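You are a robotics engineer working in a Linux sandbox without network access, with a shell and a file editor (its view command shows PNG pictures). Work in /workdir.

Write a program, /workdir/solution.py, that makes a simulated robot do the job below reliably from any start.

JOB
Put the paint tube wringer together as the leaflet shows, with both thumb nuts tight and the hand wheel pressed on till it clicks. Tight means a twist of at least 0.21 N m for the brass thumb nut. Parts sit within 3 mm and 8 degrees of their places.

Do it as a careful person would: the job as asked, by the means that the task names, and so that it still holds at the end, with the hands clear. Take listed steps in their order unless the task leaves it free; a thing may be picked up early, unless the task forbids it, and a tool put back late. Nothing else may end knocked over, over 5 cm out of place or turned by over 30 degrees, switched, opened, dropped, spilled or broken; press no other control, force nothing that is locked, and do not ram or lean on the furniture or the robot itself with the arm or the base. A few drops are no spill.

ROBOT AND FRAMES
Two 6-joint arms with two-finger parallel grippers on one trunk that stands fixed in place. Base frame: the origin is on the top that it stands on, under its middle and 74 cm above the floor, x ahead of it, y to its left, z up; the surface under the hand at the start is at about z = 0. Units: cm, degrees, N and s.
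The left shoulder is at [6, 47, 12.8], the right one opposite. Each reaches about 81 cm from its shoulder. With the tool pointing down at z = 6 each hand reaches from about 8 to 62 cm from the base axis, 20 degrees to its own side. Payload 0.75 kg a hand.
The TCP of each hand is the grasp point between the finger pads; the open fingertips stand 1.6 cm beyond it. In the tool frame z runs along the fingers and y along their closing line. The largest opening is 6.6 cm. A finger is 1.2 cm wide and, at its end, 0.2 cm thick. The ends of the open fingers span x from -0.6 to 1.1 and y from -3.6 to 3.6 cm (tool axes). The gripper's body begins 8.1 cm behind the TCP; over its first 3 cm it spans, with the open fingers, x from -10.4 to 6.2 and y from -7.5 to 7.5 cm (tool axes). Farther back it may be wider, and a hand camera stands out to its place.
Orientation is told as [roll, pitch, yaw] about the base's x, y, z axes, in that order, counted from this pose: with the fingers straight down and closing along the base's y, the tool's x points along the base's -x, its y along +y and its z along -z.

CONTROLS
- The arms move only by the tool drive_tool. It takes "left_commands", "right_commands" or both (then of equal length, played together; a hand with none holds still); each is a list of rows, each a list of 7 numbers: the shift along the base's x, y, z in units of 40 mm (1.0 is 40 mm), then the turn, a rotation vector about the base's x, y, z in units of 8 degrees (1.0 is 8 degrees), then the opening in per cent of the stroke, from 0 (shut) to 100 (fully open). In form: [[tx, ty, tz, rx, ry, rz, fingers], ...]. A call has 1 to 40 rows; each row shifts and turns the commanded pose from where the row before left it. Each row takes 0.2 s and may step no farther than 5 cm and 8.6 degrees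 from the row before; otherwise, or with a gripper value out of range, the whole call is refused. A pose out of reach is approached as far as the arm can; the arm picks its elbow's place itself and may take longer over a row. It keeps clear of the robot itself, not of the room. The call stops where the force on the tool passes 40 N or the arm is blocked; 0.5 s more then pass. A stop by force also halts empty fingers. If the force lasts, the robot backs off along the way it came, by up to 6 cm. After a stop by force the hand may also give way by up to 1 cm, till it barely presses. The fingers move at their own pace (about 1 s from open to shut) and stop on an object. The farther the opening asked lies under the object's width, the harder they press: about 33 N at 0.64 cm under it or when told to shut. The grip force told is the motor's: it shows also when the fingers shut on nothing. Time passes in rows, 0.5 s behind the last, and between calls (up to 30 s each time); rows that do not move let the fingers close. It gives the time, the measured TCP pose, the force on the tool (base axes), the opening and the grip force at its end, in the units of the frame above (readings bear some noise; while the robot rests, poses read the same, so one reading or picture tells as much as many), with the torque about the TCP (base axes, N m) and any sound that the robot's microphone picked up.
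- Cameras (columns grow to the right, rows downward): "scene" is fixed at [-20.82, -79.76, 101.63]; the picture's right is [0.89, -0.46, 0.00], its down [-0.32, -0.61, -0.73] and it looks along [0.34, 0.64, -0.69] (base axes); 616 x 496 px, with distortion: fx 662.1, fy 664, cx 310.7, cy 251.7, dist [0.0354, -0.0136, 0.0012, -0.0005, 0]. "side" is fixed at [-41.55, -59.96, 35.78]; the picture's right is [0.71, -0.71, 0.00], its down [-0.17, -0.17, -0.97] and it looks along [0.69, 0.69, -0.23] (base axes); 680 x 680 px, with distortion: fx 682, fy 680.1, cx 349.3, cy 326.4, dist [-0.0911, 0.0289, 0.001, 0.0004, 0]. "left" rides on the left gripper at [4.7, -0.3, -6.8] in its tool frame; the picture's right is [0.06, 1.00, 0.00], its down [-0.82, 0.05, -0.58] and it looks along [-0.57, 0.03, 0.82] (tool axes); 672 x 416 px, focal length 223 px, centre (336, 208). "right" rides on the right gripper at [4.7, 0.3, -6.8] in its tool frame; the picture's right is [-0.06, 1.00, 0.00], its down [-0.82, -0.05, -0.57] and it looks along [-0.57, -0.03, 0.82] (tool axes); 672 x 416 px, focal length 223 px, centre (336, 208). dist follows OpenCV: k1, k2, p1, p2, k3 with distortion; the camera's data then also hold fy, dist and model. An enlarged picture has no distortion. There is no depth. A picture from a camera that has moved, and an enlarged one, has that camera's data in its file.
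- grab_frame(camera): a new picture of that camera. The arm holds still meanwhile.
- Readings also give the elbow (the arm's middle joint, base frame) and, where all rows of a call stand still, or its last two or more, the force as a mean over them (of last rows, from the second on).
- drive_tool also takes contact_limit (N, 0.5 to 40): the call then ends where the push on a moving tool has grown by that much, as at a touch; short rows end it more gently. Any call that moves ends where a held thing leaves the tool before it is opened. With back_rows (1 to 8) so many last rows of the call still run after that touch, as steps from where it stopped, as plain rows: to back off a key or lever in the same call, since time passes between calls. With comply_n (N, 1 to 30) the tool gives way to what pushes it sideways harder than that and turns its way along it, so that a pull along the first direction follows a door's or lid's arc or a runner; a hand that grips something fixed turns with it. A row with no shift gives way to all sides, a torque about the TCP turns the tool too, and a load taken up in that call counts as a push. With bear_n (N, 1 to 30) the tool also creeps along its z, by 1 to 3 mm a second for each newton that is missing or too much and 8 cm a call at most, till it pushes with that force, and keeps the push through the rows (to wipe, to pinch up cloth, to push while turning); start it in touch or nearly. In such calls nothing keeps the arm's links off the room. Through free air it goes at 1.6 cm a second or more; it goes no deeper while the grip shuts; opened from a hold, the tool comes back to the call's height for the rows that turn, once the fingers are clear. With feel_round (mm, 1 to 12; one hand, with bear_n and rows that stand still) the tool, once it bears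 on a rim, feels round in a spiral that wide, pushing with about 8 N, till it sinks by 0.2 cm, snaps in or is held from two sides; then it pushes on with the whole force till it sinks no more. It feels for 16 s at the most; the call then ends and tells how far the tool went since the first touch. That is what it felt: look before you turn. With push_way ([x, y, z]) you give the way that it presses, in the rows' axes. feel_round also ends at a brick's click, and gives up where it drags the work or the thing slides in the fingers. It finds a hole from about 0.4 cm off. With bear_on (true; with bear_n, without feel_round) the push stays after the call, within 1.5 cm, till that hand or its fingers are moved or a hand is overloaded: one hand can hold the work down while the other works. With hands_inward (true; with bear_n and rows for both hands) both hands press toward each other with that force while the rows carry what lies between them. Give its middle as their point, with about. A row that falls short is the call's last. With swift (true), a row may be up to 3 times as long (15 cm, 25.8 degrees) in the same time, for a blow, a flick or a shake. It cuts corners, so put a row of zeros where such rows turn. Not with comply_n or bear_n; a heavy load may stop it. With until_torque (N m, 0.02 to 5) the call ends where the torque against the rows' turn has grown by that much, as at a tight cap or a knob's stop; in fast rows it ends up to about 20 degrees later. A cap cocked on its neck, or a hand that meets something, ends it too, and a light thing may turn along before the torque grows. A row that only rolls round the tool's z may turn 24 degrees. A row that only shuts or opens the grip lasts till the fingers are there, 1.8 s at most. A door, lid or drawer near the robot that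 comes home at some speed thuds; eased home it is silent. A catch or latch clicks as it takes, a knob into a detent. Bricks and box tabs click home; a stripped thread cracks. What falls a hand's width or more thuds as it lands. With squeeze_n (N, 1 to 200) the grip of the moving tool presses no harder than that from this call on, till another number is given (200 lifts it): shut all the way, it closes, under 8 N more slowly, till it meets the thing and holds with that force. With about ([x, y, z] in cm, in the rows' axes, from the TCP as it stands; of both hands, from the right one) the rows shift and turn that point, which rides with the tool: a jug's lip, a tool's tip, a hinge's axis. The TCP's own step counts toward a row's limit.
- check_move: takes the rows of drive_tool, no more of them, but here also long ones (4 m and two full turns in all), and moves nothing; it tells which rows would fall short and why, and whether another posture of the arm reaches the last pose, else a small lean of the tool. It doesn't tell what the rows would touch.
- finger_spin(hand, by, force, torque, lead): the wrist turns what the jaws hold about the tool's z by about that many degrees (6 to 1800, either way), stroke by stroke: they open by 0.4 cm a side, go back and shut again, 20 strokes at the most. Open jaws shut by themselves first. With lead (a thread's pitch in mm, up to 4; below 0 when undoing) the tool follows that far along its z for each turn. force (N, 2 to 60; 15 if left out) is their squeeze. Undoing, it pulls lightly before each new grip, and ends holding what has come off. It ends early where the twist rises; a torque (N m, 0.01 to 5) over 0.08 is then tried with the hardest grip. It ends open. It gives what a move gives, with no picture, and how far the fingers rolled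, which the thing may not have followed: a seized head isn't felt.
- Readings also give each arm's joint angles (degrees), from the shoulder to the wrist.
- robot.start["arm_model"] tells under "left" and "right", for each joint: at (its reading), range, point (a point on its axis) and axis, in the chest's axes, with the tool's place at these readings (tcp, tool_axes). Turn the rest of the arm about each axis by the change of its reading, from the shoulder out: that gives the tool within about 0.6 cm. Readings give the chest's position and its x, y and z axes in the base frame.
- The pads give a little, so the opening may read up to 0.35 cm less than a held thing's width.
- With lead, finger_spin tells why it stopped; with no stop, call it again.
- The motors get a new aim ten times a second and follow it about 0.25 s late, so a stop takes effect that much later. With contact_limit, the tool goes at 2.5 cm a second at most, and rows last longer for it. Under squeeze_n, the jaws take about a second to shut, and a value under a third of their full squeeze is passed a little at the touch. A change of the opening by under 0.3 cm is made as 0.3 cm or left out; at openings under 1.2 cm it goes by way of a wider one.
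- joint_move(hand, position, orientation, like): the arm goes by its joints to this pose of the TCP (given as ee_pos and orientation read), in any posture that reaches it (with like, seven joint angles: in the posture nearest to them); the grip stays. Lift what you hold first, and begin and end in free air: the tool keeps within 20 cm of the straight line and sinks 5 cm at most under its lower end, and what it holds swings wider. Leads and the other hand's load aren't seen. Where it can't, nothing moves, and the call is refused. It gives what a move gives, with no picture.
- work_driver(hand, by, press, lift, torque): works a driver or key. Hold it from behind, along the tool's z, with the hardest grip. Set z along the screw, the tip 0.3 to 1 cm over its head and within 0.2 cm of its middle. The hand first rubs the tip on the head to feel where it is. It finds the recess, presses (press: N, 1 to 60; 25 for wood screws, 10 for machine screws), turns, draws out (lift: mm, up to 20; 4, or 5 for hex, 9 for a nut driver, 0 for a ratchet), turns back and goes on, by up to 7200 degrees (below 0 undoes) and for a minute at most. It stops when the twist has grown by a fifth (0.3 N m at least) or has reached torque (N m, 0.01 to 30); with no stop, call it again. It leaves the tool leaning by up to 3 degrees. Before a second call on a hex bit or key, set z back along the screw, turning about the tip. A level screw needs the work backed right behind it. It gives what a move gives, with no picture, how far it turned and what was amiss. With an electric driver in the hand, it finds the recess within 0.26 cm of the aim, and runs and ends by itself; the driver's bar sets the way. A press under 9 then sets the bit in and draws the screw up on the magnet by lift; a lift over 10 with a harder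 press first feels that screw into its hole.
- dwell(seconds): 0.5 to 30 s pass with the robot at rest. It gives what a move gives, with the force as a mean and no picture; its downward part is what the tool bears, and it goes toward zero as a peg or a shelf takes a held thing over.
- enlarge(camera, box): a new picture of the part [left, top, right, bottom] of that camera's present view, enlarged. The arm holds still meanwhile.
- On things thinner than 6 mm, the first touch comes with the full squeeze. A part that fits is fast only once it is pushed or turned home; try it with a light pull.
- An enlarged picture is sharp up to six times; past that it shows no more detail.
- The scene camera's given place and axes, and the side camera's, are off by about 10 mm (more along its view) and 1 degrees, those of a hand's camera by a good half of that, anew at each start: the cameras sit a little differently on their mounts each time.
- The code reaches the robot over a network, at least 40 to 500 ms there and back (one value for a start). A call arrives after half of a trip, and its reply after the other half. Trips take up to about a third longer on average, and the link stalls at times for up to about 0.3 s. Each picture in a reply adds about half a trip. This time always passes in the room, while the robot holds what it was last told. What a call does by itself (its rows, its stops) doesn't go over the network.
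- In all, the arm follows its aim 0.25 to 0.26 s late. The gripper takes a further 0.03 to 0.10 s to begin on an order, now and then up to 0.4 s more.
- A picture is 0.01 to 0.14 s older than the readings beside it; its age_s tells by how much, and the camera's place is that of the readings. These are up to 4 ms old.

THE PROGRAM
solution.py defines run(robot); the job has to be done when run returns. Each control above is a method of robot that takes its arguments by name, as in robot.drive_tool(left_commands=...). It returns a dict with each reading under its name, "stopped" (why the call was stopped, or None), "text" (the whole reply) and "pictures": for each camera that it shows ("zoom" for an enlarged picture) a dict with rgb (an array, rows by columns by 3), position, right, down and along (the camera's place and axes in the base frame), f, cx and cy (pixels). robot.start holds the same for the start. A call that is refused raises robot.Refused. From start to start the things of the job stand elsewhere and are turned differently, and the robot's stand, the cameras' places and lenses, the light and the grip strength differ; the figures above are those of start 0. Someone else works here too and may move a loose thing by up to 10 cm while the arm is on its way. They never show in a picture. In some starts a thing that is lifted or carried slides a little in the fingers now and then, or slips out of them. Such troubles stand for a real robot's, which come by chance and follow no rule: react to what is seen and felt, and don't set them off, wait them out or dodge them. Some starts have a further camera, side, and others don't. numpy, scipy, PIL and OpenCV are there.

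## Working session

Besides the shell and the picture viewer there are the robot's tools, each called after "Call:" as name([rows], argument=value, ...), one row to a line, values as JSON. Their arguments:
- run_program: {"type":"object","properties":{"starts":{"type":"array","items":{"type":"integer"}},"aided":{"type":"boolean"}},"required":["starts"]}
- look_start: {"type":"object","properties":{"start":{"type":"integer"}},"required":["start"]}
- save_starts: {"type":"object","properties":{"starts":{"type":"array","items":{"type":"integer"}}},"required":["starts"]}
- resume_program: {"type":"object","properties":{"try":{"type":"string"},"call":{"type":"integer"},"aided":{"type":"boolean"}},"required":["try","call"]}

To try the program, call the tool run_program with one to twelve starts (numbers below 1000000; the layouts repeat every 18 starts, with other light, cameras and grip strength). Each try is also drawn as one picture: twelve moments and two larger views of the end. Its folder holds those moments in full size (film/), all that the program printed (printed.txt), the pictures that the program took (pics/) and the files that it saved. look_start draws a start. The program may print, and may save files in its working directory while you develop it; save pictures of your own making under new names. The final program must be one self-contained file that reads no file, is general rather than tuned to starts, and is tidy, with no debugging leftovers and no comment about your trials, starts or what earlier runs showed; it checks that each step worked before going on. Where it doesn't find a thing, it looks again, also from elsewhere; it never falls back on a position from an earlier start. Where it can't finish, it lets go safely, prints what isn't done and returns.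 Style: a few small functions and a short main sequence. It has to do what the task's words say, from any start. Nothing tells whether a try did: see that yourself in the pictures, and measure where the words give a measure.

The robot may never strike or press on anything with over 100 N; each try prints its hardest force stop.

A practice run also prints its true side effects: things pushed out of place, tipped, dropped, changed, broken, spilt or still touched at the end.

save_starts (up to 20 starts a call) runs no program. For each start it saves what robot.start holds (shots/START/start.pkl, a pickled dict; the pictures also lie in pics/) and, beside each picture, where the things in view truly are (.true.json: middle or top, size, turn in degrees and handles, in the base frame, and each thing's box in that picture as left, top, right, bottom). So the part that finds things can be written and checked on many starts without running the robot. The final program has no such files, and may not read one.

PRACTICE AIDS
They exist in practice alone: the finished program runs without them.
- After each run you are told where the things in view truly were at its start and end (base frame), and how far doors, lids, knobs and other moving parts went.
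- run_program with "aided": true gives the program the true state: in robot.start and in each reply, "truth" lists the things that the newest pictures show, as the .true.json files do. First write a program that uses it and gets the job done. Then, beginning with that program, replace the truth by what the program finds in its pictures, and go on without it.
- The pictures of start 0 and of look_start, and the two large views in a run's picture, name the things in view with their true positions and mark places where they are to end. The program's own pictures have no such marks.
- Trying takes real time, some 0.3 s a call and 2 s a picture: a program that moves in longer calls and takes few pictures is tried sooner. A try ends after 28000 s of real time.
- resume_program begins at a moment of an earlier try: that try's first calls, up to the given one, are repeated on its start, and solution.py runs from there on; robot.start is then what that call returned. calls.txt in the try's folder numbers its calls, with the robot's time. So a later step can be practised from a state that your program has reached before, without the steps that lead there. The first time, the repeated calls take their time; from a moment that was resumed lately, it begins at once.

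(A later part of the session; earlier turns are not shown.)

```bash
cd /workdir; ls runs; grep -h '^T' runs/00[4-6]*/printed.txt; head -85 runs/004*/printed.txt
```

```text
002_start0
003_start0
004_start0
004_start1
004_start4
T 88.80093455314636
T 169.43515515327454
T 247.08353471755981
T 106.93135643005371
T 203.41831707954407
T 286.42731833457947
T 98.13905644416809
T 186.84761834144592
T 268.888151884079
==> runs/004_start0/printed.txt <==
right cmd [ 20. -25.  22.] err [0.41 0.27 0.75] [ 0.2 -0.3  0.1] F [4.1, 5.8, 2.5] 6.59 None 2.2
left cmd [27.  9. 19.] err [-0.41  0.6   0.11] [0.4 0.1 0.2] F [-5.0, 9.5, -3.8] 6.59 None 4.0
left cmd [27.  9. 19.] err [-0.39  0.5   0.05] [0.3 0.1 0.2] F [-4.1, 10.1, -3.1] 6.59 None 4.8
left cmd [27.25  9.   19.  ] err [-0.46  0.34 -0.03] [0.2 0.  0.2] F [-6.0, 9.7, -3.7] 6.59 None 5.7
left cmd [27.5  9.  19. ] err [-0.47  0.36 -0.08] [0.2 0.  0.2] F [-5.2, 8.9, -4.0] 6.59 None 6.5
left cmd [27.75  9.   19.  ] err [-0.39  0.26 -0.1 ] [0.1 0.  0.2] F [-6.2, 10.2, -3.9] 6.59 None 7.3
left cmd [28.  9. 19.] err [-0.32  0.22 -0.05] [ 0.  -0.1  0.2] F [-5.9, 9.7, -5.3] 6.59 None 8.1
left cmd [28.25  9.   19.  ] err [-0.35  0.22  0.  ] [ 0.  -0.1  0.3] F [-6.5, 10.0, -5.7] 6.59 None 8.9
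left cmd [28.5  9.  19. ] err [-0.33  0.21 -0.05] [ 0.  -0.1  0.2] F [-7.4, 11.0, -4.2] 6.59 None 9.7
left cmd [28.5  9.  19. ] err [-0.31  0.2  -0.04] [ 0.  -0.1  0.3] F [-6.4, 9.5, -4.1] 6.59 None 10.5
left cmd [28.25  9.   19.  ] err [-0.06  0.21 -0.03] [ 0.  -0.1  0.3] F [-3.4, 6.9, -3.6] 6.59 None 11.3
left cmd [28.  9. 19.] err [ 0.06  0.1  -0.04] [ 0.  -0.1  0.3] F [2.7, -3.6, 2.7] 6.59 None 12.1
left cmd [27.75  9.   19.  ] err [ 0.05  0.07 -0.14] [0.2 0.  0.2] F [3.7, -4.8, 3.7] 6.59 None 12.9
left cmd [27.5  9.  19. ] err [ 0.02  0.03 -0.29] [0.4 0.1 0.2] F [4.3, -5.6, 4.1] 6.59 None 13.7
left cmd [27.25  9.   19.  ] err [ 0.04  0.06 -0.6 ] [0.7 0.3 0.2] F [5.4, -7.9, 3.6] 6.59 None 14.5
left cmd [27.  9. 19.] err [ 0.04 -0.02 -0.72] [0.8 0.3 0.2] F [5.9, -8.0, 3.4] 6.59 None 15.3
left cmd [26.75  9.   19.  ] err [ 0.09 -0.02 -0.89] [1.  0.4 0.2] F [6.4, -9.9, 3.2] 6.59 None 16.1
left cmd [26.5  9.  19. ] err [ 0.08 -0.02 -1.05] [1.3 0.6 0.3] F [6.7, -11.5, 3.7] 6.59 None 16.9
left cmd [26.25  9.   19.  ] err [ 0.12 -0.04 -1.2 ] [1.4 0.6 0.2] F [7.4, -11.3, 3.1] 6.59 None 17.7
left cmd [26.  9. 19.] err [ 0.07 -0.03 -1.21] [1.4 0.6 0.2] F [6.6, -11.8, 2.7] 6.59 None 18.5
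left cmd [25.75  9.   19.  ] err [ 0.1   0.05 -1.19] [1.4 0.6 0.2] F [6.1, -11.1, 4.0] 6.59 None 19.3
left cmd [25.5  9.  19. ] err [ 0.14 -0.03 -1.15] [1.4 0.6 0.2] F [7.1, -11.6, 3.3] 6.59 None 20.1
left cmd [25.5  9.  19. ] err [ 0.13 -0.02 -1.15] [1.4 0.6 0.2] F [6.8, -10.9, 2.5] 6.59 None 20.9
left cmd [25.75  9.   19.  ] err [-0.12 -0.01 -1.14] [1.4 0.6 0.2] F [2.4, -7.0, -0.4] 6.59 None 21.8
left cmd [26.  9. 19.] err [-0.28  0.04 -1.11] [1.4 0.5 0.2] F [0.0, -1.8, -3.5] 6.59 None 22.6
left cmd [26.25  9.   19.  ] err [-0.33  0.13 -1.09] [1.3 0.5 0.2] F [-1.9, 3.7, -6.6] 6.59 None 23.4
left cmd [26.5  9.  19. ] err [-0.33  0.19 -1.01] [1.1 0.5 0.2] F [-2.4, 3.6, -5.5] 6.59 None 24.2
left cmd [26.75  9.   19.  ] err [-0.31  0.16 -0.76] [0.8 0.3 0.3] F [-3.6, 5.3, -4.3] 6.59 None 25.0
left cmd [27.  9. 19.] err [-0.25  0.21 -0.51] [0.6 0.2 0.2] F [-3.9, 6.8, -4.2] 6.59 None 25.9
left cmd [27.  9. 19.] err [-0.24  0.2  -0.49] [0.5 0.1 0.2] F [-2.5, 4.4, -2.4] 6.59 None 26.7
left cmd [27.    9.25 19.  ] err [-0.22 -0.05 -0.48] [0.5 0.1 0.2] F [0.6, -1.1, -0.2] 6.59 None 27.4
left cmd [27.   9.5 19. ] err [-0.18 -0.12 -0.67] [0.8 0.3 0.2] F [4.2, -8.7, 4.0] 6.59 None 28.2
left cmd [27.    9.75 19.  ] err [-0.18 -0.2  -0.94] [1.1 0.5 0.2] F [5.4, -10.1, 3.1] 6.59 None 29.1
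left cmd [27. 10. 19.] err [-0.11 -0.22 -1.16] [1.4 0.6 0.2] F [6.3, -12.6, 2.6] 6.59 None 29.9
left cmd [27.   10.25 19.  ] err [-0.07 -0.16 -1.22] [1.4 0.6 0.2] F [5.8, -12.5, 3.0] 6.59 None 30.6
left cmd [27.  10.5 19. ] err [-0.07 -0.12 -1.17] [1.4 0.6 0.2] F [5.7, -12.1, 3.4] 6.59 None 31.5
left cmd [27.  10.5 19. ] err [-0.07 -0.07 -1.19] [1.4 0.6 0.2] F [6.3, -11.8, 2.4] 6.59 None 32.3
left cmd [27.   10.25 19.  ] err [-0.07  0.18 -1.19] [1.4 0.6 0.2] F [2.0, -2.4, -2.6] 6.59 None 33.1
left cmd [27. 10. 19.] err [-0.03  0.36 -1.06] [1.2 0.5 0.2] F [-2.1, 5.3, -5.2] 6.59 None 33.9
left cmd [27.    9.75 19.  ] err [-0.02  0.41 -0.81] [0.8 0.3 0.2] F [-2.8, 6.6, -6.7] 6.59 None 34.7
left cmd [27.   9.5 19. ] err [-0.01  0.42 -0.33] [0.3 0.  0.2] F [-4.1, 8.5, -5.0] 6.59 None 35.5
left cmd [27.    9.25 19.  ] err [-0.06  0.39 -0.09] [-0.1 -0.2  0.2] F [-5.2, 10.0, -5.0] 6.59 None 36.3
left cmd [27.  9. 19.] err [-0.02  0.37 -0.09] [ 0.  -0.2  0.2] F [-5.8, 9.6, -5.4] 6.59 None 37.1
left cmd [27.    8.75 19.  ] err [ 0.02  0.37 -0.13] [ 0.  -0.2  0.2] F [-4.9, 11.6, -5.1] 6.59 None 37.9
left cmd [27.   8.5 19. ] err [-0.01  0.37 -0.06] [ 0.  -0.2  0.2] F [-5.1, 10.7, -4.9] 6.59 None 38.7
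left cmd [27.    8.25 19.  ] err [-0.03  0.38 -0.04] [ 0.  -0.2  0.2] F [-5.2, 10.7, -4.3] 6.59 None 39.5
left cmd [27.  8. 19.] err [-0.09  0.36 -0.08] [ 0.  -0.2  0.3] F [-5.9, 12.0, -4.0] 6.59 None 40.3
left cmd [27.    7.75 19.  ] err [-0.1   0.42 -0.04] [ 0.  -0.2  0.2] F [-6.0, 11.8, -4.5] 6.59 None 41.1
left cmd [27.   7.5 19. ] err [-0.15  0.34 -0.06] [ 0.  -0.2  0.2] F [-5.5, 12.1, -5.0] 6.59 None 41.9
left cmd [27.   7.5 19. ] err [-0.15  0.31 -0.06] [ 0.  -0.2  0.2] F [-5.8, 10.3, -4.7] 6.59 None 42.7
left cmd [27.    7.75 19.  ] err [-0.14  0.05 -0.05] [ 0.  -0.2  0.2] F [0.3, -0.7, 1.9] 6.59 None 43.5
left cmd [27.  8. 19.] err [-0.2  -0.05 -0.31] [0.4 0.  0.2] F [3.6, -6.3, 4.5] 6.59 None 44.3
left cmd [27.    8.25 19.  ] err [-0.14 -0.1  -0.59] [0.7 0.2 0.2] F [4.0, -8.1, 3.9] 6.59 None 45.1
left cmd [27.   8.5 19. ] err [-0.16 -0.05 -1.07] [1.3 0.5 0.3] F [6.2, -11.8, 3.1] 6.59 None 45.9
left cmd [27.    8.75 19.  ] err [-0.09 -0.06 -1.24] [1.5 0.6 0.3] F [6.3, -12.1, 2.3] 6.59 None 46.7
left cmd [27.  9. 19.] err [-0.11 -0.15 -1.19] [1.5 0.6 0.2] F [5.5, -12.8, 3.2] 6.59 None 47.5
left cmd [27.  9. 19.] err [-0.12 -0.07 -1.26] [1.5 0.6 0.2] F [6.2, -13.0, 3.3] 6.59 None 48.3
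left cmd [27.    9.   19.25] err [-0.15 -0.02 -1.49] [1.6 0.7 0.3] F [1.3, -2.2, -4.1] 6.59 None 49.1
left cmd [27.   9.  19.5] err [-0.19  0.08 -1.68] [1.9 0.8 0.3] F [-0.1, 0.5, -6.1] 6.59 None 49.9
left cmd [27.    9.   19.75] err [-0.18  0.06 -1.63] [1.8 0.8 0.3] F [-0.8, -0.2, -6.4] 6.59 None 50.7
left cmd [27.  9. 20.] err [-0.18  0.07 -1.68] [1.9 0.8 0.2] F [-0.7, -0.2, -6.7] 6.59 None 51.5
left cmd [27.    9.   20.25] err [-0.18  0.08 -1.65] [1.9 0.8 0.2] F [-0.9, -0.1, -6.0] 6.59 None 52.3
left cmd [27.   9.  20.5] err [-0.11  0.07 -1.62] [1.8 0.8 0.2] F [-0.9, -0.5, -4.9] 6.59 None 53.1
left cmd [27.   9.  20.5] err [-0.09  0.07 -1.54] [1.7 0.7 0.2] F [-1.5, 0.2, -5.7] 6.59 None 53.9
left cmd [27.    9.   20.25] err [-0.08  0.07 -1.25] [1.7 0.7 0.2] F [1.9, -5.0, -1.0] 6.59 None 54.7
left cmd [27.  9. 20.] err [-0.04 -0.04 -1.2 ] [1.3 0.5 0.2] F [6.2, -11.2, 3.4] 6.59 None 55.5
left cmd [27.    9.   19.75] err [-0.02 -0.05 -1.08] [1.3 0.5 0.2] F [7.2, -12.0, 3.8] 6.59 None 56.4
left cmd [27.   9.  19.5] err [ 0.01 -0.1  -0.86] [1.1 0.4 0.2] F [5.3, -9.4, 3.2] 6.59 None 57.2
left cmd [27.    9.   19.25] err [-0.01 -0.06 -0.91] [1.1 0.4 0.2] F [6.0, -9.3, 3.8] 6.59 None 58.0
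left cmd [27.  9. 19.] err [-0.02 -0.04 -0.93] [1.2 0.4 0.2] F [5.6, -10.3, 3.5] 6.59 None 58.8
left cmd [27.    9.   18.75] err [-0.01 -0.06 -0.82] [1.  0.4 0.2] F [4.3, -9.8, 3.1] 6.59 None 59.6
left cmd [27.   9.  18.5] err [-0.04 -0.01 -0.93] [1.1 0.4 0.2] F [4.9, -10.4, 2.8] 6.59 None 60.4
left cmd [27.    9.   18.25] err [-0.08  0.04 -0.94] [1.2 0.4 0.2] F [5.7, -10.1, 2.1] 6.59 None 61.2
left cmd [27.  9. 18.] err [-0.04  0.01 -0.81] [1.  0.3 0.2] F [5.9, -9.6, 2.7] 6.59 None 62.0
left cmd [27.    9.   17.75] err [-0.03 -0.03 -0.63] [0.8 0.2 0.2] F [4.4, -8.5, 4.0] 6.59 None 62.8
left cmd [27.   9.  17.5] err [-0.06  0.03 -0.72] [0.9 0.3 0.2] F [4.8, -8.9, 2.4] 6.59 None 63.6
left cmd [27.   9.  17.5] err [-0.07  0.04 -0.74] [0.9 0.3 0.2] F [3.8, -9.0, 3.2] 6.59 None 64.4
left cmd [27.    9.   17.75] err [-0.09  0.07 -0.98] [1.  0.3 0.2] F [-0.6, 0.3, -3.0] 6.59 None 65.2
left cmd [27.  9. 18.] err [-0.16  0.22 -1.21] [1.4 0.6 0.2] F [-1.8, 3.2, -5.1] 6.59 None 66.0
left cmd [27.    9.   18.25] err [-0.17  0.24 -1.33] [1.5 0.6 0.2] F [-0.7, 3.1, -5.9] 6.59 None 66.8
left cmd [27.   9.  18.5] err [-0.14  0.16 -1.29] [1.3 0.5 0.2] F [-1.5, 2.1, -6.2] 6.59 None 67.6
left cmd [27.    9.   18.75] err [-0.14  0.2  -1.34] [1.4 0.6 0.2] F [-1.5, 2.6, -5.7] 6.59 None 68.4
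left cmd [27.  9. 19.] err [-0.16  0.17 -1.34] [1.4 0.6 0.2] F [-1.5, 2.8, -5.5] 6.59 None 69.2
T 88.80093455314636
left cmd [27.04 10.35 17.93] err [ 0.09  0.02 -0.99] [0.8 0.3 0.1] F [5.8, -8.2, 0.8] 6.59 None 70.8

==> runs/004_start1/printed.txt <==
right cmd [ 20. -25.  22.] err [ 0.11 -0.11  0.46] [-0.2  0.2  0.2] F [3.2, 6.4, 3.5] 6.61 None 2.2
left cmd [27.  9. 19.] err [-0.17  0.67  0.19] [0.6 0.  0.1] F [-4.9, 9.6, -4.8] 6.61 None 4.2
left cmd [27.  9. 19.] err [-0.15  0.48  0.14] [0.5 0.  0.1] F [-4.7, 8.8, -3.1] 6.61 None 5.3
left cmd [27.25  9.   19.  ] err [-0.36  0.36  0.01] [0.6 0.  0. ] F [-6.5, 8.8, -2.7] 6.61 None 6.3
left cmd [27.5  9.  19. ] err [-0.36  0.2   0.1 ] [ 0.3 -0.1  0. ] F [-7.2, 8.7, -3.8] 6.61 None 7.4
left cmd [27.75  9.   19.  ] err [-0.41  0.23  0.1 ] [ 0.3 -0.1 -0.1] F [-6.1, 10.2, -3.7] 6.61 None 8.4
left cmd [28.  9. 19.] err [-0.38  0.25 -0.01] [ 0.3 -0.1  0. ] F [-5.9, 9.7, -3.8] 6.61 None 9.5
left cmd [28.25  9.   19.  ] err [-0.36  0.12 -0.02] [ 0.2 -0.2  0. ] F [-7.0, 10.4, -5.6] 6.61 None 10.6
left cmd [28.5  9.  19. ] err [-0.36  0.07 -0.07] [ 0.1 -0.2  0. ] F [-6.5, 9.4, -5.1] 6.61 None 11.7
left cmd [28.5  9.  19. ] err [-0.31  0.04  0.  ] [ 0.1 -0.3  0. ] F [-6.6, 9.7, -4.6] 6.61 None 12.8
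left cmd [28.25  9.   19.  ] err [-0.06  0.03  0.  ] [ 0.1 -0.3  0. ] F [-1.0, 1.2, -0.9] 6.61 None 13.8
left cmd [28.  9. 19.] err [ 0.08  0.03 -0.12] [ 0.3 -0.2  0.1] F [3.1, -5.1, 4.7] 6.61 None 14.9
left cmd [27.75  9.   19.  ] err [ 0.09  0.01 -0.27] [0.5 0.  0. ] F [5.2, -6.2, 4.7] 6.61 None 16.0
left cmd [27.5  9.  19. ] err [ 0.08 -0.04 -0.42] [ 0.7  0.1 -0. ] F [4.0, -6.3, 3.5] 6.61 None 17.0
left cmd [27.25  9.   19.  ] err [ 0.06  0.04 -0.75] [ 1.1  0.3 -0. ] F [5.7, -9.1, 4.0] 6.61 None 18.1
left cmd [27.  9. 19.] err [ 0.13  0.03 -0.96] [ 1.3  0.4 -0. ] F [6.5, -10.9, 3.6] 6.61 None 19.1
left cmd [26.75  9.   19.  ] err [ 0.15 -0.01 -1.15] [ 1.5  0.5 -0. ] F [7.3, -10.9, 2.5] 6.61 None 20.2
left cmd [26.5  9.  19. ] err [ 0.13 -0.12 -1.18] [1.5 0.5 0.1] F [6.5, -10.6, 2.1] 6.61 None 21.2
left cmd [26.25  9.   19.  ] err [ 0.11 -0.07 -1.26] [1.7 0.6 0.1] F [7.8, -12.7, 3.2] 6.61 None 22.3
left cmd [26.  9. 19.] err [ 0.12 -0.05 -1.24] [ 1.7  0.5 -0. ] F [7.5, -11.7, 3.3] 6.61 None 23.4
left cmd [25.75  9.   19.  ] err [ 0.09  0.01 -1.16] [ 1.7  0.5 -0. ] F [6.7, -12.9, 1.8] 6.61 None 24.4
left cmd [25.5  9.  19. ] err [ 0.   -0.06 -1.19] [ 1.7  0.5 -0. ] F [5.8, -12.7, 3.8] 6.61 None 25.5
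left cmd [25.5  9.  19. ] err [-0.01 -0.05 -1.19] [ 1.7  0.5 -0. ] F [6.9, -11.7, 2.8] 6.61 None 26.6
left cmd [25.75  9.   19.  ] err [-0.27 -0.04 -1.17] [ 1.7  0.5 -0. ] F [1.7, -4.6, -2.3] 6.61 None 27.6
left cmd [26.  9. 19.] err [-0.33  0.04 -1.11] [ 1.6  0.4 -0.1] F [-1.8, 1.4, -5.4] 6.61 None 28.7
left cmd [26.25  9.   19.  ] err [-0.34  0.07 -0.97] [ 1.4  0.3 -0.1] F [-1.6, 3.6, -4.4] 6.61 None 29.7
left cmd [26.5  9.  19. ] err [-0.35  0.1  -0.84] [ 1.2  0.3 -0. ] F [-3.2, 5.0, -4.9] 6.61 None 30.8
left cmd [26.75  9.   19.  ] err [-0.4   0.07 -0.65] [ 0.9  0.1 -0. ] F [-3.4, 5.7, -4.6] 6.61 None 31.8
left cmd [27.  9. 19.] err [-0.33  0.11 -0.45] [ 0.6 -0.1  0. ] F [-4.9, 7.8, -5.2] 6.61 None 32.9
left cmd [27.  9. 19.] err [-0.31  0.1  -0.42] [ 0.5 -0.1  0. ] F [-3.3, 6.6, -4.7] 6.61 None 34.0
left cmd [27.    9.25 19.  ] err [-0.19 -0.1  -0.36] [ 0.5 -0.1 -0.1] F [1.7, -4.7, 1.9] 6.61 None 35.0
left cmd [27.   9.5 19. ] err [-0.24 -0.19 -0.55] [ 0.8  0.1 -0.1] F [4.0, -8.5, 2.8] 6.61 None 36.1
left cmd [27.    9.75 19.  ] err [-0.15 -0.18 -0.82] [ 1.2  0.3 -0.1] F [6.2, -10.3, 2.8] 6.61 None 37.1
left cmd [27. 10. 19.] err [-0.13 -0.2  -1.16] [ 1.6  0.5 -0.1] F [5.2, -13.1, 2.5] 6.61 None 38.2
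left cmd [27.   10.25 19.  ] err [-0.15 -0.33 -1.16] [ 1.7  0.6 -0.1] F [6.2, -12.4, 2.8] 6.61 None 39.2
left cmd [27.  10.5 19. ] err [-0.09 -0.32 -1.19] [ 1.7  0.6 -0. ] F [5.9, -12.1, 2.9] 6.61 None 40.3
left cmd [27.  10.5 19. ] err [-0.09 -0.3  -1.19] [ 1.7  0.6 -0. ] F [6.8, -12.0, 2.8] 6.61 None 41.4
left cmd [27.   10.25 19.  ] err [-0.09 -0.04 -1.18] [ 1.7  0.6 -0. ] F [3.6, -4.8, -1.2] 6.61 None 42.4
left cmd [27. 10. 19.] err [-0.11  0.18 -1.15] [ 1.6  0.5 -0. ] F [0.7, -0.9, -3.7] 6.61 None 43.6
left cmd [27.    9.75 19.  ] err [-0.1   0.16 -0.8 ] [ 1.   0.2 -0. ] F [-3.1, 5.5, -4.8] 6.61 None 44.6
left cmd [27.   9.5 19. ] err [-0.04  0.29 -0.54] [0.7 0.  0. ] F [-3.0, 7.3, -5.7] 6.61 None 45.7
left cmd [27.    9.25 19.  ] err [-0.12  0.22 -0.19] [ 0.2 -0.3  0. ] F [-4.6, 10.2, -4.9] 6.61 None 46.7
left cmd [27.  9. 19.] err [-0.12  0.27 -0.06] [ 0.1 -0.4  0. ] F [-4.5, 10.2, -4.7] 6.61 None 47.8
left cmd [27.    8.75 19.  ] err [-0.09  0.4  -0.11] [ 0.1 -0.4  0. ] F [-5.3, 10.9, -5.3] 6.61 None 48.8
left cmd [27.   8.5 19. ] err [-0.08  0.36 -0.08] [ 0.1 -0.4  0. ] F [-5.1, 10.4, -4.7] 6.61 None 49.9
left cmd [27.    8.25 19.  ] err [-0.07  0.35 -0.04] [ 0.1 -0.4  0. ] F [-4.8, 10.9, -5.1] 6.61 None 50.9
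left cmd [27.  8. 19.] err [-0.05  0.37 -0.07] [ 0.1 -0.3  0.1] F [-4.1, 10.7, -4.7] 6.61 None 52.0
left cmd [27.    7.75 19.  ] err [-0.02  0.32 -0.11] [ 0.1 -0.4  0. ] F [-5.3, 11.4, -5.6] 6.61 None 53.0
left cmd [27.   7.5 19. ] err [-0.07  0.33 -0.13] [ 0.1 -0.4  0.1] F [-5.1, 10.7, -4.2] 6.61 None 54.1
left cmd [27.   7.5 19. ] err [-0.09  0.3  -0.11] [ 0.1 -0.4  0. ] F [-4.6, 10.0, -3.7] 6.61 None 55.1
left cmd [27.    7.75 19.  ] err [-0.1   0.04 -0.11] [ 0.1 -0.4  0. ] F [-1.2, 2.6, 0.5] 6.61 None 56.2
left cmd [27.  8. 19.] err [-0.19 -0.02 -0.4 ] [ 0.6 -0.1  0. ] F [3.0, -7.2, 3.5] 6.61 None 57.3
left cmd [27.    8.25 19.  ] err [-0.16 -0.1  -0.58] [ 0.9  0.1 -0. ] F [4.0, -8.4, 3.2] 6.61 None 58.3
left cmd [27.   8.5 19. ] err [-0.19 -0.19 -0.88] [ 1.3  0.3 -0. ] F [5.0, -9.9, 3.2] 6.61 None 59.4
left cmd [27.    8.75 19.  ] err [-0.17 -0.19 -1.15] [ 1.7  0.5 -0. ] F [6.2, -13.6, 2.8] 6.61 None 60.5
left cmd [27.  9. 19.] err [-0.21 -0.18 -1.24] [ 1.7  0.5 -0. ] F [6.6, -13.2, 2.3] 6.61 None 61.5
left cmd [27.  9. 19.] err [-0.21 -0.15 -1.24] [ 1.7  0.5 -0. ] F [6.1, -12.5, 2.5] 6.61 None 62.6
left cmd [27.    9.   19.25] err [-0.21 -0.14 -1.48] [ 1.7  0.5 -0. ] F [2.9, -6.7, -1.9] 6.61 None 63.6
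left cmd [27.   9.  19.5] err [-0.26 -0.03 -1.69] [ 2.   0.7 -0. ] F [0.9, -1.2, -5.1] 6.61 None 64.7
left cmd [27.    9.   19.75] err [-0.26  0.01 -1.68] [ 2.   0.7 -0. ] F [0.0, 0.7, -6.0] 6.61 None 65.8
left cmd [27.  9. 20.] err [-0.23 -0.05 -1.55] [ 1.9  0.6 -0. ] F [-0.4, 0.7, -6.2] 6.61 None 66.8
left cmd [27.    9.   20.25] err [-0.23 -0.02 -1.69] [ 1.9  0.6 -0. ] F [-0.5, -0.2, -5.5] 6.61 None 67.9
left cmd [27.   9.  20.5] err [-0.24 -0.02 -1.59] [ 1.9  0.6 -0. ] F [0.3, 0.7, -5.5] 6.61 None 68.9
left cmd [27.   9.  20.5] err [-0.22 -0.02 -1.53] [ 1.9  0.6 -0. ] F [0.2, 0.8, -5.4] 6.61 None 70.0
left cmd [27.    9.   20.25] err [-0.22 -0.03 -1.23] [ 1.8  0.6 -0. ] F [0.9, -1.4, -3.4] 6.61 None 71.0
left cmd [27.  9. 20.] err [-0.15 -0.18 -0.96] [ 1.4  0.4 -0. ] F [5.5, -11.0, 3.5] 6.61 None 72.1
left cmd [27.    9.   19.75] err [-0.14 -0.15 -0.86] [ 1.3  0.3 -0. ] F [5.4, -10.5, 2.8] 6.61 None 73.2
left cmd [27.   9.  19.5] err [-0.12 -0.15 -0.83] [ 1.3  0.3 -0. ] F [4.6, -11.7, 3.9] 6.61 None 74.3
left cmd [27.    9.   19.25] err [-0.11 -0.11 -0.87] [ 1.3  0.3 -0. ] F [4.8, -11.1, 4.1] 6.61 None 75.4
left cmd [27.  9. 19.] err [-0.11 -0.1  -0.83] [ 1.3  0.3 -0. ] F [4.1, -10.6, 4.0] 6.61 None 76.4
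left cmd [27.    9.   18.75] err [-0.15 -0.02 -0.98] [ 1.4  0.4 -0. ] F [4.4, -10.9, 2.4] 6.61 None 77.5
left cmd [27.   9.  18.5] err [-0.11 -0.09 -0.77] [ 1.2  0.2 -0. ] F [5.5, -9.5, 3.1] 6.61 None 78.5
left cmd [27.    9.   18.25] err [-0.1  -0.06 -0.77] [ 1.1  0.2 -0. ] F [5.1, -9.1, 2.6] 6.61 None 79.6
left cmd [27.  9. 18.] err [-0.09 -0.1  -0.65] [ 0.9  0.1 -0. ] F [2.8, -8.2, 3.6] 6.61 None 80.7
left cmd [27.    9.   17.75] err [-0.09 -0.1  -0.6 ] [ 1.   0.1 -0. ] F [4.3, -7.7, 3.1] 6.61 None 81.7
left cmd [27.   9.  17.5] err [-0.08 -0.05 -0.64] [ 1.   0.1 -0. ] F [4.0, -8.0, 3.8] 6.61 None 82.8
left cmd [27.   9.  17.5] err [-0.08 -0.03 -0.65] [ 1.   0.1 -0. ] F [4.2, -7.2, 2.9] 6.61 None 83.8
left cmd [27.    9.   17.75] err [-0.09 -0.02 -0.9 ] [ 1.   0.1 -0. ] F [2.3, -3.8, -0.8] 6.61 None 84.9
left cmd [27.  9. 18.] err [-0.17  0.09 -1.15] [ 1.3  0.3 -0. ] F [-1.1, 3.2, -4.6] 6.61 None 85.9
left cmd [27.    9.   18.25] err [-0.2   0.14 -1.17] [ 1.4  0.4 -0. ] F [-2.6, 2.9, -5.8] 6.61 None 87.0
left cmd [27.   9.  18.5] err [-0.19  0.1  -1.13] [ 1.4  0.3 -0. ] F [-2.2, 3.8, -5.6] 6.61 None 88.1
left cmd [27.    9.   18.75] err [-0.13  0.06 -1.12] [ 1.3  0.3 -0. ] F [-2.2, 4.1, -5.0] 6.61 None 89.1
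left cmd [27.  9. 19.] err [-0.11  0.04 -1.09] [ 1.3  0.3 -0. ] F [-1.5, 4.3, -5.2] 6.61 None 90.2
T 106.93135643005371
left cmd [27.04 10.35 17.93] err [ 0.14 -0.09 -0.88] [ 0.7  0.1 -0.1] F [6.2, -9.6, 1.1] 6.61 None 92.0

==> runs/004_start4/printed.txt <==
right cmd [ 20. -25.  22.] err [0.33 0.06 0.4 ] [ 0.2 -0.1  0. ] F [3.9, 5.1, 2.5] 6.59 None 2.1
left cmd [27.  9. 19.] err [0.06 0.38 0.17] [ 0.2 -0.3 -0.1] F [-2.9, 5.9, -1.4] 6.59 None 4.1
left cmd [27.  9. 19.] err [0.08 0.31 0.17] [-0.  -0.5 -0.1] F [-2.5, 5.4, 0.4] 6.59 None 5.0
left cmd [27.25  9.   19.  ] err [-0.16  0.29  0.17] [-0.  -0.5 -0.1] F [-4.7, 9.4, -2.5] 6.59 None 6.0
left cmd [27.5  9.  19. ] err [-0.26  0.13  0.2 ] [-0.1 -0.6 -0. ] F [-6.2, 8.8, -4.2] 6.59 None 7.0
left cmd [27.75  9.   19.  ] err [-0.27  0.13  0.18] [-0.2 -0.6 -0. ] F [-6.8, 9.8, -4.6] 6.59 None 7.9
left cmd [28.  9. 19.] err [-0.26  0.16  0.15] [-0.2 -0.6 -0. ] F [-6.2, 9.4, -4.8] 6.59 None 8.9
left cmd [28.25  9.   19.  ] err [-0.23  0.24  0.19] [-0.1 -0.6 -0. ] F [-6.1, 10.0, -4.0] 6.59 None 9.8
left cmd [28.5  9.  19. ] err [-0.21  0.15  0.26] [-0.1 -0.6 -0. ] F [-7.0, 10.3, -4.5] 6.59 None 10.8
left cmd [28.5  9.  19. ] err [-0.18  0.11  0.24] [-0.1 -0.6 -0. ] F [-6.2, 9.3, -4.5] 6.59 None 11.8
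left cmd [28.25  9.   19.  ] err [0.07 0.1  0.25] [-0.2 -0.6 -0. ] F [-0.2, 0.8, 0.8] 6.59 None 12.7
left cmd [28.  9. 19.] err [ 0.09 -0.02  0.15] [ 0.  -0.6  0. ] F [2.7, -5.0, 4.0] 6.59 None 13.7
left cmd [27.75  9.   19.  ] err [ 0.1  -0.04 -0.02] [ 0.2 -0.5  0. ] F [2.8, -3.9, 5.3] 6.59 None 14.6
left cmd [27.5  9.  19. ] err [ 0.13 -0.05 -0.19] [ 0.4 -0.3  0. ] F [3.2, -5.2, 3.9] 6.59 None 15.6
left cmd [27.25  9.   19.  ] err [ 0.12 -0.05 -0.48] [ 0.7 -0.2 -0.1] F [5.2, -8.1, 3.6] 6.59 None 16.5
left cmd [27.  9. 19.] err [ 0.13 -0.05 -0.65] [ 0.9 -0.  -0.1] F [5.0, -9.1, 3.4] 6.59 None 17.5
left cmd [26.75  9.   19.  ] err [ 0.17 -0.04 -0.88] [ 1.1  0.1 -0.1] F [5.8, -10.5, 3.1] 6.59 None 18.4
left cmd [26.5  9.  19. ] err [ 0.21 -0.13 -0.92] [ 1.2  0.1 -0. ] F [6.5, -10.6, 3.8] 6.59 None 19.4
left cmd [26.25  9.   19.  ] err [ 0.1  -0.16 -1.15] [ 1.5  0.2 -0. ] F [6.7, -12.0, 3.1] 6.59 None 20.3
left cmd [26.  9. 19.] err [ 0.15 -0.18 -1.15] [ 1.5  0.2 -0. ] F [6.8, -12.2, 3.2] 6.59 None 21.3
left cmd [25.75  9.   19.  ] err [ 0.09 -0.15 -1.01] [ 1.4  0.2 -0.1] F [6.7, -11.4, 1.8] 6.59 None 22.2
left cmd [25.5  9.  19. ] err [ 0.08 -0.1  -0.97] [ 1.4  0.2 -0.1] F [7.4, -12.9, 3.9] 6.59 None 23.2
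left cmd [25.5  9.  19. ] err [ 0.05 -0.09 -1.  ] [ 1.4  0.2 -0.1] F [6.6, -11.1, 3.2] 6.59 None 24.1
left cmd [25.75  9.   19.  ] err [-0.2  -0.08 -0.99] [ 1.4  0.1 -0.1] F [1.5, -5.1, -1.8] 6.59 None 25.1
left cmd [26.  9. 19.] err [-0.23  0.06 -0.97] [ 1.4  0.1 -0. ] F [-0.8, 0.4, -4.1] 6.59 None 26.0
left cmd [26.25  9.   19.  ] err [-0.24  0.08 -0.84] [1.2 0.  0. ] F [-2.1, 3.8, -4.3] 6.59 None 27.0
left cmd [26.5  9.  19. ] err [-0.21 -0.05 -0.45] [ 0.6 -0.3  0. ] F [-3.5, 5.0, -5.0] 6.59 None 27.9
left cmd [26.75  9.   19.  ] err [-0.16  0.06 -0.27] [ 0.4 -0.3  0. ] F [-4.5, 6.1, -4.9] 6.59 None 28.9
left cmd [27.  9. 19.] err [-0.24  0.05 -0.19] [ 0.3 -0.4  0. ] F [-5.4, 7.6, -4.4] 6.59 None 29.8
left cmd [27.  9. 19.] err [-0.2   0.05 -0.17] [ 0.3 -0.4  0. ] F [-4.1, 6.9, -4.3] 6.59 None 30.7
left cmd [27.    9.25 19.  ] err [-0.1  -0.13 -0.18] [ 0.3 -0.4  0. ] F [1.9, -3.8, 2.4] 6.59 None 31.7
left cmd [27.   9.5 19. ] err [-0.08 -0.18 -0.42] [ 0.6 -0.2  0. ] F [4.0, -8.2, 2.7] 6.59 None 32.6
left cmd [27.    9.75 19.  ] err [-0.02 -0.16 -0.78] [1. 0. 0.] F [5.2, -9.4, 3.0] 6.59 None 33.6
left cmd [27. 10. 19.] err [-0.07 -0.23 -1.12] [ 1.4  0.2 -0. ] F [6.9, -12.7, 3.3] 6.59 None 34.5
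left cmd [27.   10.25 19.  ] err [ 0.01 -0.27 -1.08] [ 1.4  0.2 -0. ] F [6.0, -12.6, 2.7] 6.59 None 35.5
left cmd [27.  10.5 19. ] err [ 0.04 -0.26 -1.05] [ 1.4  0.2 -0. ] F [5.8, -11.8, 1.8] 6.59 None 36.4
left cmd [27.  10.5 19. ] err [ 0.05 -0.24 -1.04] [ 1.4  0.2 -0. ] F [4.3, -8.9, 0.4] 6.59 None 37.4
left cmd [27.   10.25 19.  ] err [ 0.06  0.01 -1.02] [ 1.4  0.2 -0. ] F [0.3, 0.1, -4.2] 6.59 None 38.4
left cmd [27. 10. 19.] err [ 0.12  0.12 -0.83] [1.1 0.  0. ] F [-0.9, 2.3, -4.9] 6.59 None 39.3
left cmd [27.    9.75 19.  ] err [ 0.07  0.16 -0.6 ] [ 0.7 -0.2  0. ] F [-2.9, 5.7, -4.3] 6.59 None 40.3
left cmd [27.   9.5 19. ] err [ 0.04  0.23 -0.32] [ 0.4 -0.4 -0.1] F [-2.4, 7.3, -4.6] 6.59 None 41.2
left cmd [27.    9.25 19.  ] err [-0.05  0.24  0.07] [-0.  -0.6 -0.1] F [-5.5, 9.9, -4.8] 6.59 None 42.1
left cmd [27.  9. 19.] err [-0.06  0.21  0.28] [-0.2 -0.7 -0.1] F [-5.2, 10.0, -3.9] 6.59 None 43.1
left cmd [27.    8.75 19.  ] err [-0.06  0.17  0.17] [-0.2 -0.7 -0.1] F [-4.6, 10.3, -4.6] 6.59 None 44.0
left cmd [27.   8.5 19. ] err [-0.12  0.18  0.17] [-0.2 -0.7 -0. ] F [-5.8, 9.3, -4.9] 6.59 None 45.0
left cmd [27.    8.25 19.  ] err [-0.08  0.22  0.21] [-0.1 -0.7 -0. ] F [-5.2, 10.4, -4.8] 6.59 None 45.9
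left cmd [27.  8. 19.] err [-0.09  0.16  0.2 ] [-0.1 -0.7 -0. ] F [-5.1, 11.9, -4.2] 6.59 None 46.9
left cmd [27.    7.75 19.  ] err [-0.04  0.21  0.19] [-0.1 -0.7 -0. ] F [-5.3, 10.4, -4.9] 6.59 None 47.9
left cmd [27.   7.5 19. ] err [-0.05  0.17  0.23] [-0.1 -0.7 -0. ] F [-6.1, 10.4, -4.7] 6.59 None 48.9
left cmd [27.   7.5 19. ] err [-0.04  0.14  0.24] [-0.1 -0.7 -0. ] F [-5.0, 11.0, -5.2] 6.59 None 49.8
left cmd [27.    7.75 19.  ] err [-0.04 -0.12  0.25] [-0.1 -0.7 -0. ] F [-0.1, -0.1, 2.1] 6.59 None 50.8
left cmd [27.  8. 19.] err [-0.07 -0.21 -0.05] [ 0.3 -0.5  0. ] F [2.6, -6.5, 4.0] 6.59 None 51.8
left cmd [27.    8.25 19.  ] err [-0.13 -0.22 -0.48] [ 0.9 -0.2  0. ] F [4.3, -8.2, 3.4] 6.59 None 52.7
left cmd [27.   8.5 19. ] err [-0.05 -0.24 -0.76] [1.2 0.  0. ] F [5.5, -11.0, 3.5] 6.59 None 53.7
left cmd [27.    8.75 19.  ] err [ 0.01 -0.31 -1.05] [ 1.4  0.2 -0. ] F [6.6, -11.5, 3.8] 6.59 None 54.6
left cmd [27.  9. 19.] err [-0.06 -0.21 -1.04] [ 1.5  0.2 -0. ] F [6.1, -12.7, 2.6] 6.59 None 55.6
left cmd [27.  9. 19.] err [-0.07 -0.2  -1.04] [ 1.5  0.2 -0. ] F [6.2, -10.9, 2.5] 6.59 None 56.5
left cmd [27.    9.   19.25] err [-0.05 -0.17 -1.24] [ 1.4  0.2 -0. ] F [3.8, -7.4, -1.4] 6.59 None 57.5
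left cmd [27.   9.  19.5] err [-0.08 -0.07 -1.35] [ 1.7  0.3 -0. ] F [-0.4, 0.0, -6.0] 6.59 None 58.4
left cmd [27.    9.   19.75] err [-0.03 -0.06 -1.39] [ 1.6  0.3 -0. ] F [0.0, 0.1, -5.8] 6.59 None 59.4
left cmd [27.  9. 20.] err [ 0.01 -0.11 -1.21] [ 1.5  0.2 -0. ] F [-0.5, 1.0, -4.3] 6.59 None 60.3
left cmd [27.    9.   20.25] err [ 0.   -0.06 -1.34] [ 1.6  0.2 -0. ] F [-1.0, -0.4, -6.5] 6.59 None 61.3
left cmd [27.   9.  20.5] err [-0.02 -0.07 -1.42] [ 1.6  0.2 -0. ] F [0.2, 0.7, -5.6] 6.59 None 62.3
left cmd [27.   9.  20.5] err [ 0.   -0.06 -1.34] [ 1.5  0.2 -0. ] F [-0.7, 0.8, -5.1] 6.59 None 63.2
left cmd [27.    9.   20.25] err [ 0.   -0.11 -1.02] [ 1.4  0.2 -0. ] F [1.7, -2.3, -1.6] 6.59 None 64.2
left cmd [27.  9. 20.] err [ 0.05 -0.22 -0.81] [1.1 0.  0. ] F [5.4, -9.8, 3.0] 6.59 None 65.2
left cmd [27.    9.   19.75] err [ 0.08 -0.22 -0.64] [ 1.  -0.1  0. ] F [4.5, -8.2, 3.2] 6.59 None 66.2
left cmd [27.   9.  19.5] err [ 0.09 -0.23 -0.65] [ 1.  -0.1  0. ] F [5.2, -10.0, 3.5] 6.59 None 67.1
left cmd [27.    9.   19.25] err [ 0.07 -0.17 -0.63] [ 1.  -0.1  0. ] F [5.4, -9.4, 3.4] 6.59 None 68.0
left cmd [27.  9. 19.] err [ 0.11 -0.22 -0.54] [ 0.9 -0.1  0. ] F [4.3, -8.9, 2.8] 6.59 None 69.0
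left cmd [27.    9.   18.75] err [ 0.13 -0.23 -0.42] [ 0.8 -0.2  0. ] F [3.9, -9.3, 2.7] 6.59 None 69.9
left cmd [27.   9.  18.5] err [ 0.06 -0.14 -0.6 ] [ 1.  -0.1  0. ] F [5.1, -9.3, 3.4] 6.59 None 70.9
left cmd [27.    9.   18.25] err [ 0.08 -0.16 -0.45] [ 0.9 -0.1  0. ] F [5.3, -8.8, 2.7] 6.59 None 71.8
left cmd [27.  9. 18.] err [ 0.07 -0.15 -0.51] [ 0.8 -0.2  0. ] F [3.8, -7.6, 2.0] 6.59 None 72.8
left cmd [27.    9.   17.75] err [ 0.08 -0.18 -0.37] [ 0.7 -0.2  0. ] F [4.2, -8.1, 2.7] 6.59 None 73.8
left cmd [27.   9.  17.5] err [ 0.05 -0.11 -0.46] [ 0.8 -0.2  0. ] F [4.5, -8.5, 2.1] 6.59 None 74.7
left cmd [27.   9.  17.5] err [ 0.04 -0.09 -0.48] [ 0.8 -0.2  0. ] F [4.1, -8.4, 3.0] 6.59 None 75.7
left cmd [27.    9.   17.75] err [ 0.04 -0.08 -0.73] [ 0.8 -0.2  0. ] F [-1.2, 1.7, -3.1] 6.59 None 76.7
left cmd [27.  9. 18.] err [ 0.01 -0.01 -0.8 ] [ 1.  -0.1  0. ] F [-2.1, 3.5, -5.1] 6.59 None 77.7
left cmd [27.    9.   18.25] err [ 0.    0.01 -0.84] [1.1 0.  0. ] F [-1.2, 2.9, -5.0] 6.59 None 78.6
left cmd [27.   9.  18.5] err [ 0.   -0.02 -0.85] [1.1 0.  0. ] F [-2.2, 3.5, -4.3] 6.59 None 79.6
left cmd [27.    9.   18.75] err [ 0.    0.01 -0.96] [1.2 0.  0. ] F [-2.0, 3.7, -4.6] 6.59 None 80.5
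left cmd [27.  9. 19.] err [ 0.    0.03 -0.99] [1.2 0.  0. ] F [-1.6, 2.9, -4.7] 6.59 None 81.5
T 98.13905644416809
left cmd [27.04 10.35 17.93] err [ 0.12 -0.19 -0.64] [ 0.5  0.  -0.2] F [4.2, -7.7, 1.3] 6.59 None 83.2
```

```bash
cd /workdir; cat > dev/kin0.py <<'E'
import numpy as np
from scipy.spatial.transform import Rotation as Rot
R0=np.diag([-1.,1,-1])
def ori(roll=0,pitch=0,yaw=0):
    return Rot.from_euler('xyz',[roll,pitch,yaw],degrees=True).as_matrix()@R0
def rx(a): c,s=np.cos(a),np.sin(a); return np.array([[1,0,0],[0,c,-s],[0,s,c]])
def ry(a): c,s=np.cos(a),np.sin(a); return np.array([[c,0,s],[0,1,0],[-s,0,c]])
def rz(a): c,s=np.cos(a),np.sin(a); return np.array([[c,-s,0],[s,c,0],[0,0,1]])
L1,L2,L3=30.594,30.0,20.0
T=np.array([[0,0,1.],[0,1,0],[-1,0,0]])  # tool axes in flange axes (x along)
def ik(S,p,R):
    w=p-L3*R[:,2]-S
    az=np.arctan2(w[1],w[0]); r=np.hypot(w[0],w[1]); d=np.hypot(r,w[2])
    el=np.arctan2(w[2],r)
    a=np.arccos(np.clip((L1**2+d*d-L2**2)/(2*L1*d),-1,1)); b=np.arccos(np.clip((L1**2+L2**2-d*d)/(2*L1*L2),-1,1))
    q2=-(el+a); q3=np.pi-b
    M=(rz(az)@ry(q2+q3)).T@R@T.T
    q5=np.arccos(np.clip(M[0,0],-1,1)); q4=np.arctan2(M[1,0],-M[2,0]); q6=np.arctan2(M[0,1],M[0,2])
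    return np.array([az,q2,q3,q4,q5,q6])
def fk(S,q):
    A=rz(q[0])@ry(q[1]); B=A@ry(q[2]); C=B@rx(q[3])@ry(q[4])@rx(q[5])
    return S+L1*A[:,0]+L2*B[:,0]+L3*C[:,0],C@T
E
cat > dev/an1.py <<'E'
import sys; sys.path.insert(0,'dev')
from kin0 import *
import pickle
np.set_printoptions(precision=2,suppress=True,linewidth=200)
for s in (0,1,4):
    log=pickle.load(open(f'runs/004_start{s}/log.pkl','rb'))
    for hand in ('left','right'):
        S=np.array([6,47. if hand=='left' else -47,12.8])
        Q=[];C=[];J=[]
        for n,cp,cR,r in log:
            if n!=hand: continue
            Q.append(ik(S,np.array(r[n+'_ee_pos']),ori(*r[n+'_orientation']))); C.append(ik(S,cp,cR)); J.append(np.delete(r[n+'_joint angles'],2))
        Q,C,J=np.degrees(Q),np.degrees(C),np.array(J)
        if s==0: print(Q[[0,-1]],J[[0,-1]],sep='\n')
        dQ=np.diff(Q,axis=0); E=(C-Q)[1:]
        print(s,hand)
        for j in range(6):
            up=dQ[:,j]>.25; dn=dQ[:,j]<-.25
            print('  j',j,'up %.2f sd %.2f  dn %.2f sd %.2f'%(E[up,j].mean(),E[up,j].std(),E[dn,j].mean(),E[dn,j].std()),'ikres',min((Q[:,j]-J[:,j]).std(),(Q[:,j]+J[:,j]).std()).round(3))
        if s==0 and hand=='left':
            print(np.hstack([dQ,E])[84:105])
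E
python3 dev/an1.py
```

```text
[[-61.21 -65.13  67.89   0.1   87.63 -61.42]
 [-62.67 -62.76  67.86   1.14  87.71 -58.53]]
[[61.2 13.6 79.2  0.  87.6 61.3]
 [62.7 16.  79.1 -1.1 87.7 58.5]]
0 left
  j 0 up 0.30 sd 0.10  dn -0.04 sd 0.12 ikres 0.034
  j 1 up 0.91 sd 0.13  dn -1.36 sd 0.17 ikres 0.038
  j 2 up -0.32 sd 0.24  dn -1.43 sd 0.21 ikres 0.053
  j 3 up 0.01 sd 0.15  dn -0.40 sd 0.15 ikres 0.039
  j 4 up 0.74 sd 0.20  dn 0.13 sd 0.20 ikres 0.051
  j 5 up 0.34 sd 0.17  dn -0.02 sd 0.20 ikres 0.046
[[-0.05  0.09 -4.48 -3.19  2.98 -5.28  0.18  0.56 -1.03 -0.39  0.42 -0.12]
 [ 2.21 -0.04  1.95  2.42 -2.95  2.04  0.2  -0.61  0.02 -0.02  0.09 -0.04]
 [-1.43  4.98 -8.19 -1.34  8.92 -0.88 -0.24  1.06 -2.05 -0.45  1.31 -0.33]
 [ 0.34 -5.59 10.99 -3.42 -9.64  1.21  0.13 -1.44 -0.28 -0.52  0.05  0.16]
 [ 0.06  3.15 -8.68  2.63  7.06  0.67  0.    0.79 -1.6   0.08  0.99  0.07]
 [-2.14 -1.02  4.39  4.06 -0.35 -2.7  -0.27 -1.74  0.13  0.08 -0.06 -0.26]
 [ 1.1   4.42 -9.62 -5.29  6.91  4.48  0.05  0.84 -1.48 -0.28  0.91 -0.01]
 [ 0.15  0.06  0.91 -0.18 -2.12  1.84  0.15  0.36 -0.61 -0.32  0.27  0.35]
 [-1.96 -2.67  5.36  6.49 -2.09 -3.53 -0.19 -1.46 -0.1   0.22  0.07 -0.31]
 [ 5.63 -1.14  2.89 -8.39 -7.47  1.53  0.27 -1.27 -0.42 -0.44  0.03  0.12]
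 [ 0.73 -0.82  0.81 -0.08  1.98  7.29  0.19 -1.23 -0.6  -0.13  0.84  0.45]
 [-2.74  0.31 -3.56  2.9  -0.27 -3.78 -0.09  0.79 -1.35 -0.    0.17  0.01]
 [-0.43 -0.09  4.82  0.27 -5.43 -1.49 -0.02 -1.44 -0.27 -0.02  0.07  0.12]
 [-1.31 -0.03 -1.54  0.28  8.41 -1.37  0.08  0.23 -1.13 -0.21  0.61  0.14]
 [ 2.82 -0.01 -1.73 -0.75 -1.06  5.21  0.33 -0.3  -1.11 -0.39  0.11  0.37]
 [-0.51 -0.    2.56  0.89 -7.18 -6.08 -0.07 -0.39 -0.24  0.01  0.15 -0.18]
 [-0.45  1.82 -4.11 -1.51  6.4   2.15  0.01  1.05 -1.71 -0.37  1.11  0.45]
 [ 0.02 -2.81  4.1   1.18 -1.03  1.08  0.28 -1.47 -0.09  0.03  0.2   0.49]
 [-3.02 -0.19  1.04  1.34 -3.18 -5.12 -0.08  0.13 -0.55 -0.21  0.33  0.05]
 [ 3.73  2.57 -6.57 -0.17  8.86  0.82  0.47  0.69 -1.45 -0.49  1.03  0.19]
 [-1.74  0.03  6.21  1.36 -8.32  5.16 -0.22 -1.65 -0.17  0.19 -0.1   0.19]]
[[ 32.94 -87.8  100.52  14.42  84.15  17.7 ]
 [ 54.02 -82.51  95.1   -8.11  81.15  65.46]]
[[ 32.9  -9.  111.8  14.5  84.2  17.6]
 [ 54.   -3.7 106.4  -8.1  81.1  65.4]]
0 right
  j 0 up -0.04 sd 0.44  dn -0.32 sd 0.41 ikres 0.044
  j 1 up 1.96 sd 0.19  dn 0.55 sd 0.55 ikres 0.043
  j 2 up 0.46 sd 0.52  dn -0.87 sd 0.45 ikres 0.048
  j 3 up 0.52 sd 0.72  dn -0.32 sd 0.62 ikres 0.041
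  j 4 up -0.37 sd 0.45  dn -1.00 sd 0.48 ikres 0.051
  j 5 up -0.35 sd 0.70  dn -0.30 sd 0.73 ikres 0.044
1 left
  j 0 up 0.46 sd 0.11  dn 0.04 sd 0.16 ikres 0.035
  j 1 up 0.71 sd 0.55  dn -1.46 sd 0.21 ikres 0.041
  j 2 up -0.15 sd 0.32  dn -1.18 sd 0.37 ikres 0.058
  j 3 up -0.07 sd 0.16  dn -0.58 sd 0.13 ikres 0.04
  j 4 up 0.63 sd 0.27  dn -0.07 sd 0.25 ikres 0.05
  j 5 up 0.39 sd 0.17  dn -0.01 sd 0.23 ikres 0.042
1 right
  j 0 up 0.13 sd 0.46  dn -0.12 sd 0.43 ikres 0.049
  j 1 up 1.80 sd 0.20  dn 0.05 sd 0.34 ikres 0.043
  j 2 up 0.54 sd 0.45  dn -0.63 sd 0.40 ikres 0.037
  j 3 up 0.38 sd 0.61  dn -0.52 sd 0.63 ikres 0.046
  j 4 up -0.24 sd 0.51  dn -0.94 sd 0.32 ikres 0.041
  j 5 up -0.10 sd 0.69  dn 0.06 sd 0.69 ikres 0.067
4 left
  j 0 up 0.39 sd 0.19  dn 0.02 sd 0.19 ikres 0.034
  j 1 up 0.76 sd 0.18  dn -1.58 sd 0.20 ikres 0.044
  j 2 up 0.23 sd 0.31  dn -0.73 sd 0.32 ikres 0.055
  j 3 up -0.15 sd 0.14  dn -0.56 sd 0.18 ikres 0.038
  j 4 up 0.41 sd 0.29  dn -0.15 sd 0.26 ikres 0.05
  j 5 up 0.45 sd 0.19  dn -0.08 sd 0.28 ikres 0.05
4 right
  j 0 up -0.03 sd 0.54  dn -0.21 sd 0.50 ikres 0.039
  j 1 up 1.91 sd 0.32  dn 0.36 sd 0.46 ikres 0.04
  j 2 up 0.31 sd 0.52  dn -0.84 sd 0.62 ikres 0.044
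  j 3 up 0.52 sd 0.78  dn -0.19 sd 0.61 ikres 0.051
  j 4 up -0.06 sd 0.57  dn -0.87 sd 0.48 ikres 0.049
  j 5 up -0.33 sd 0.81  dn -0.14 sd 0.76 ikres 0.055
```

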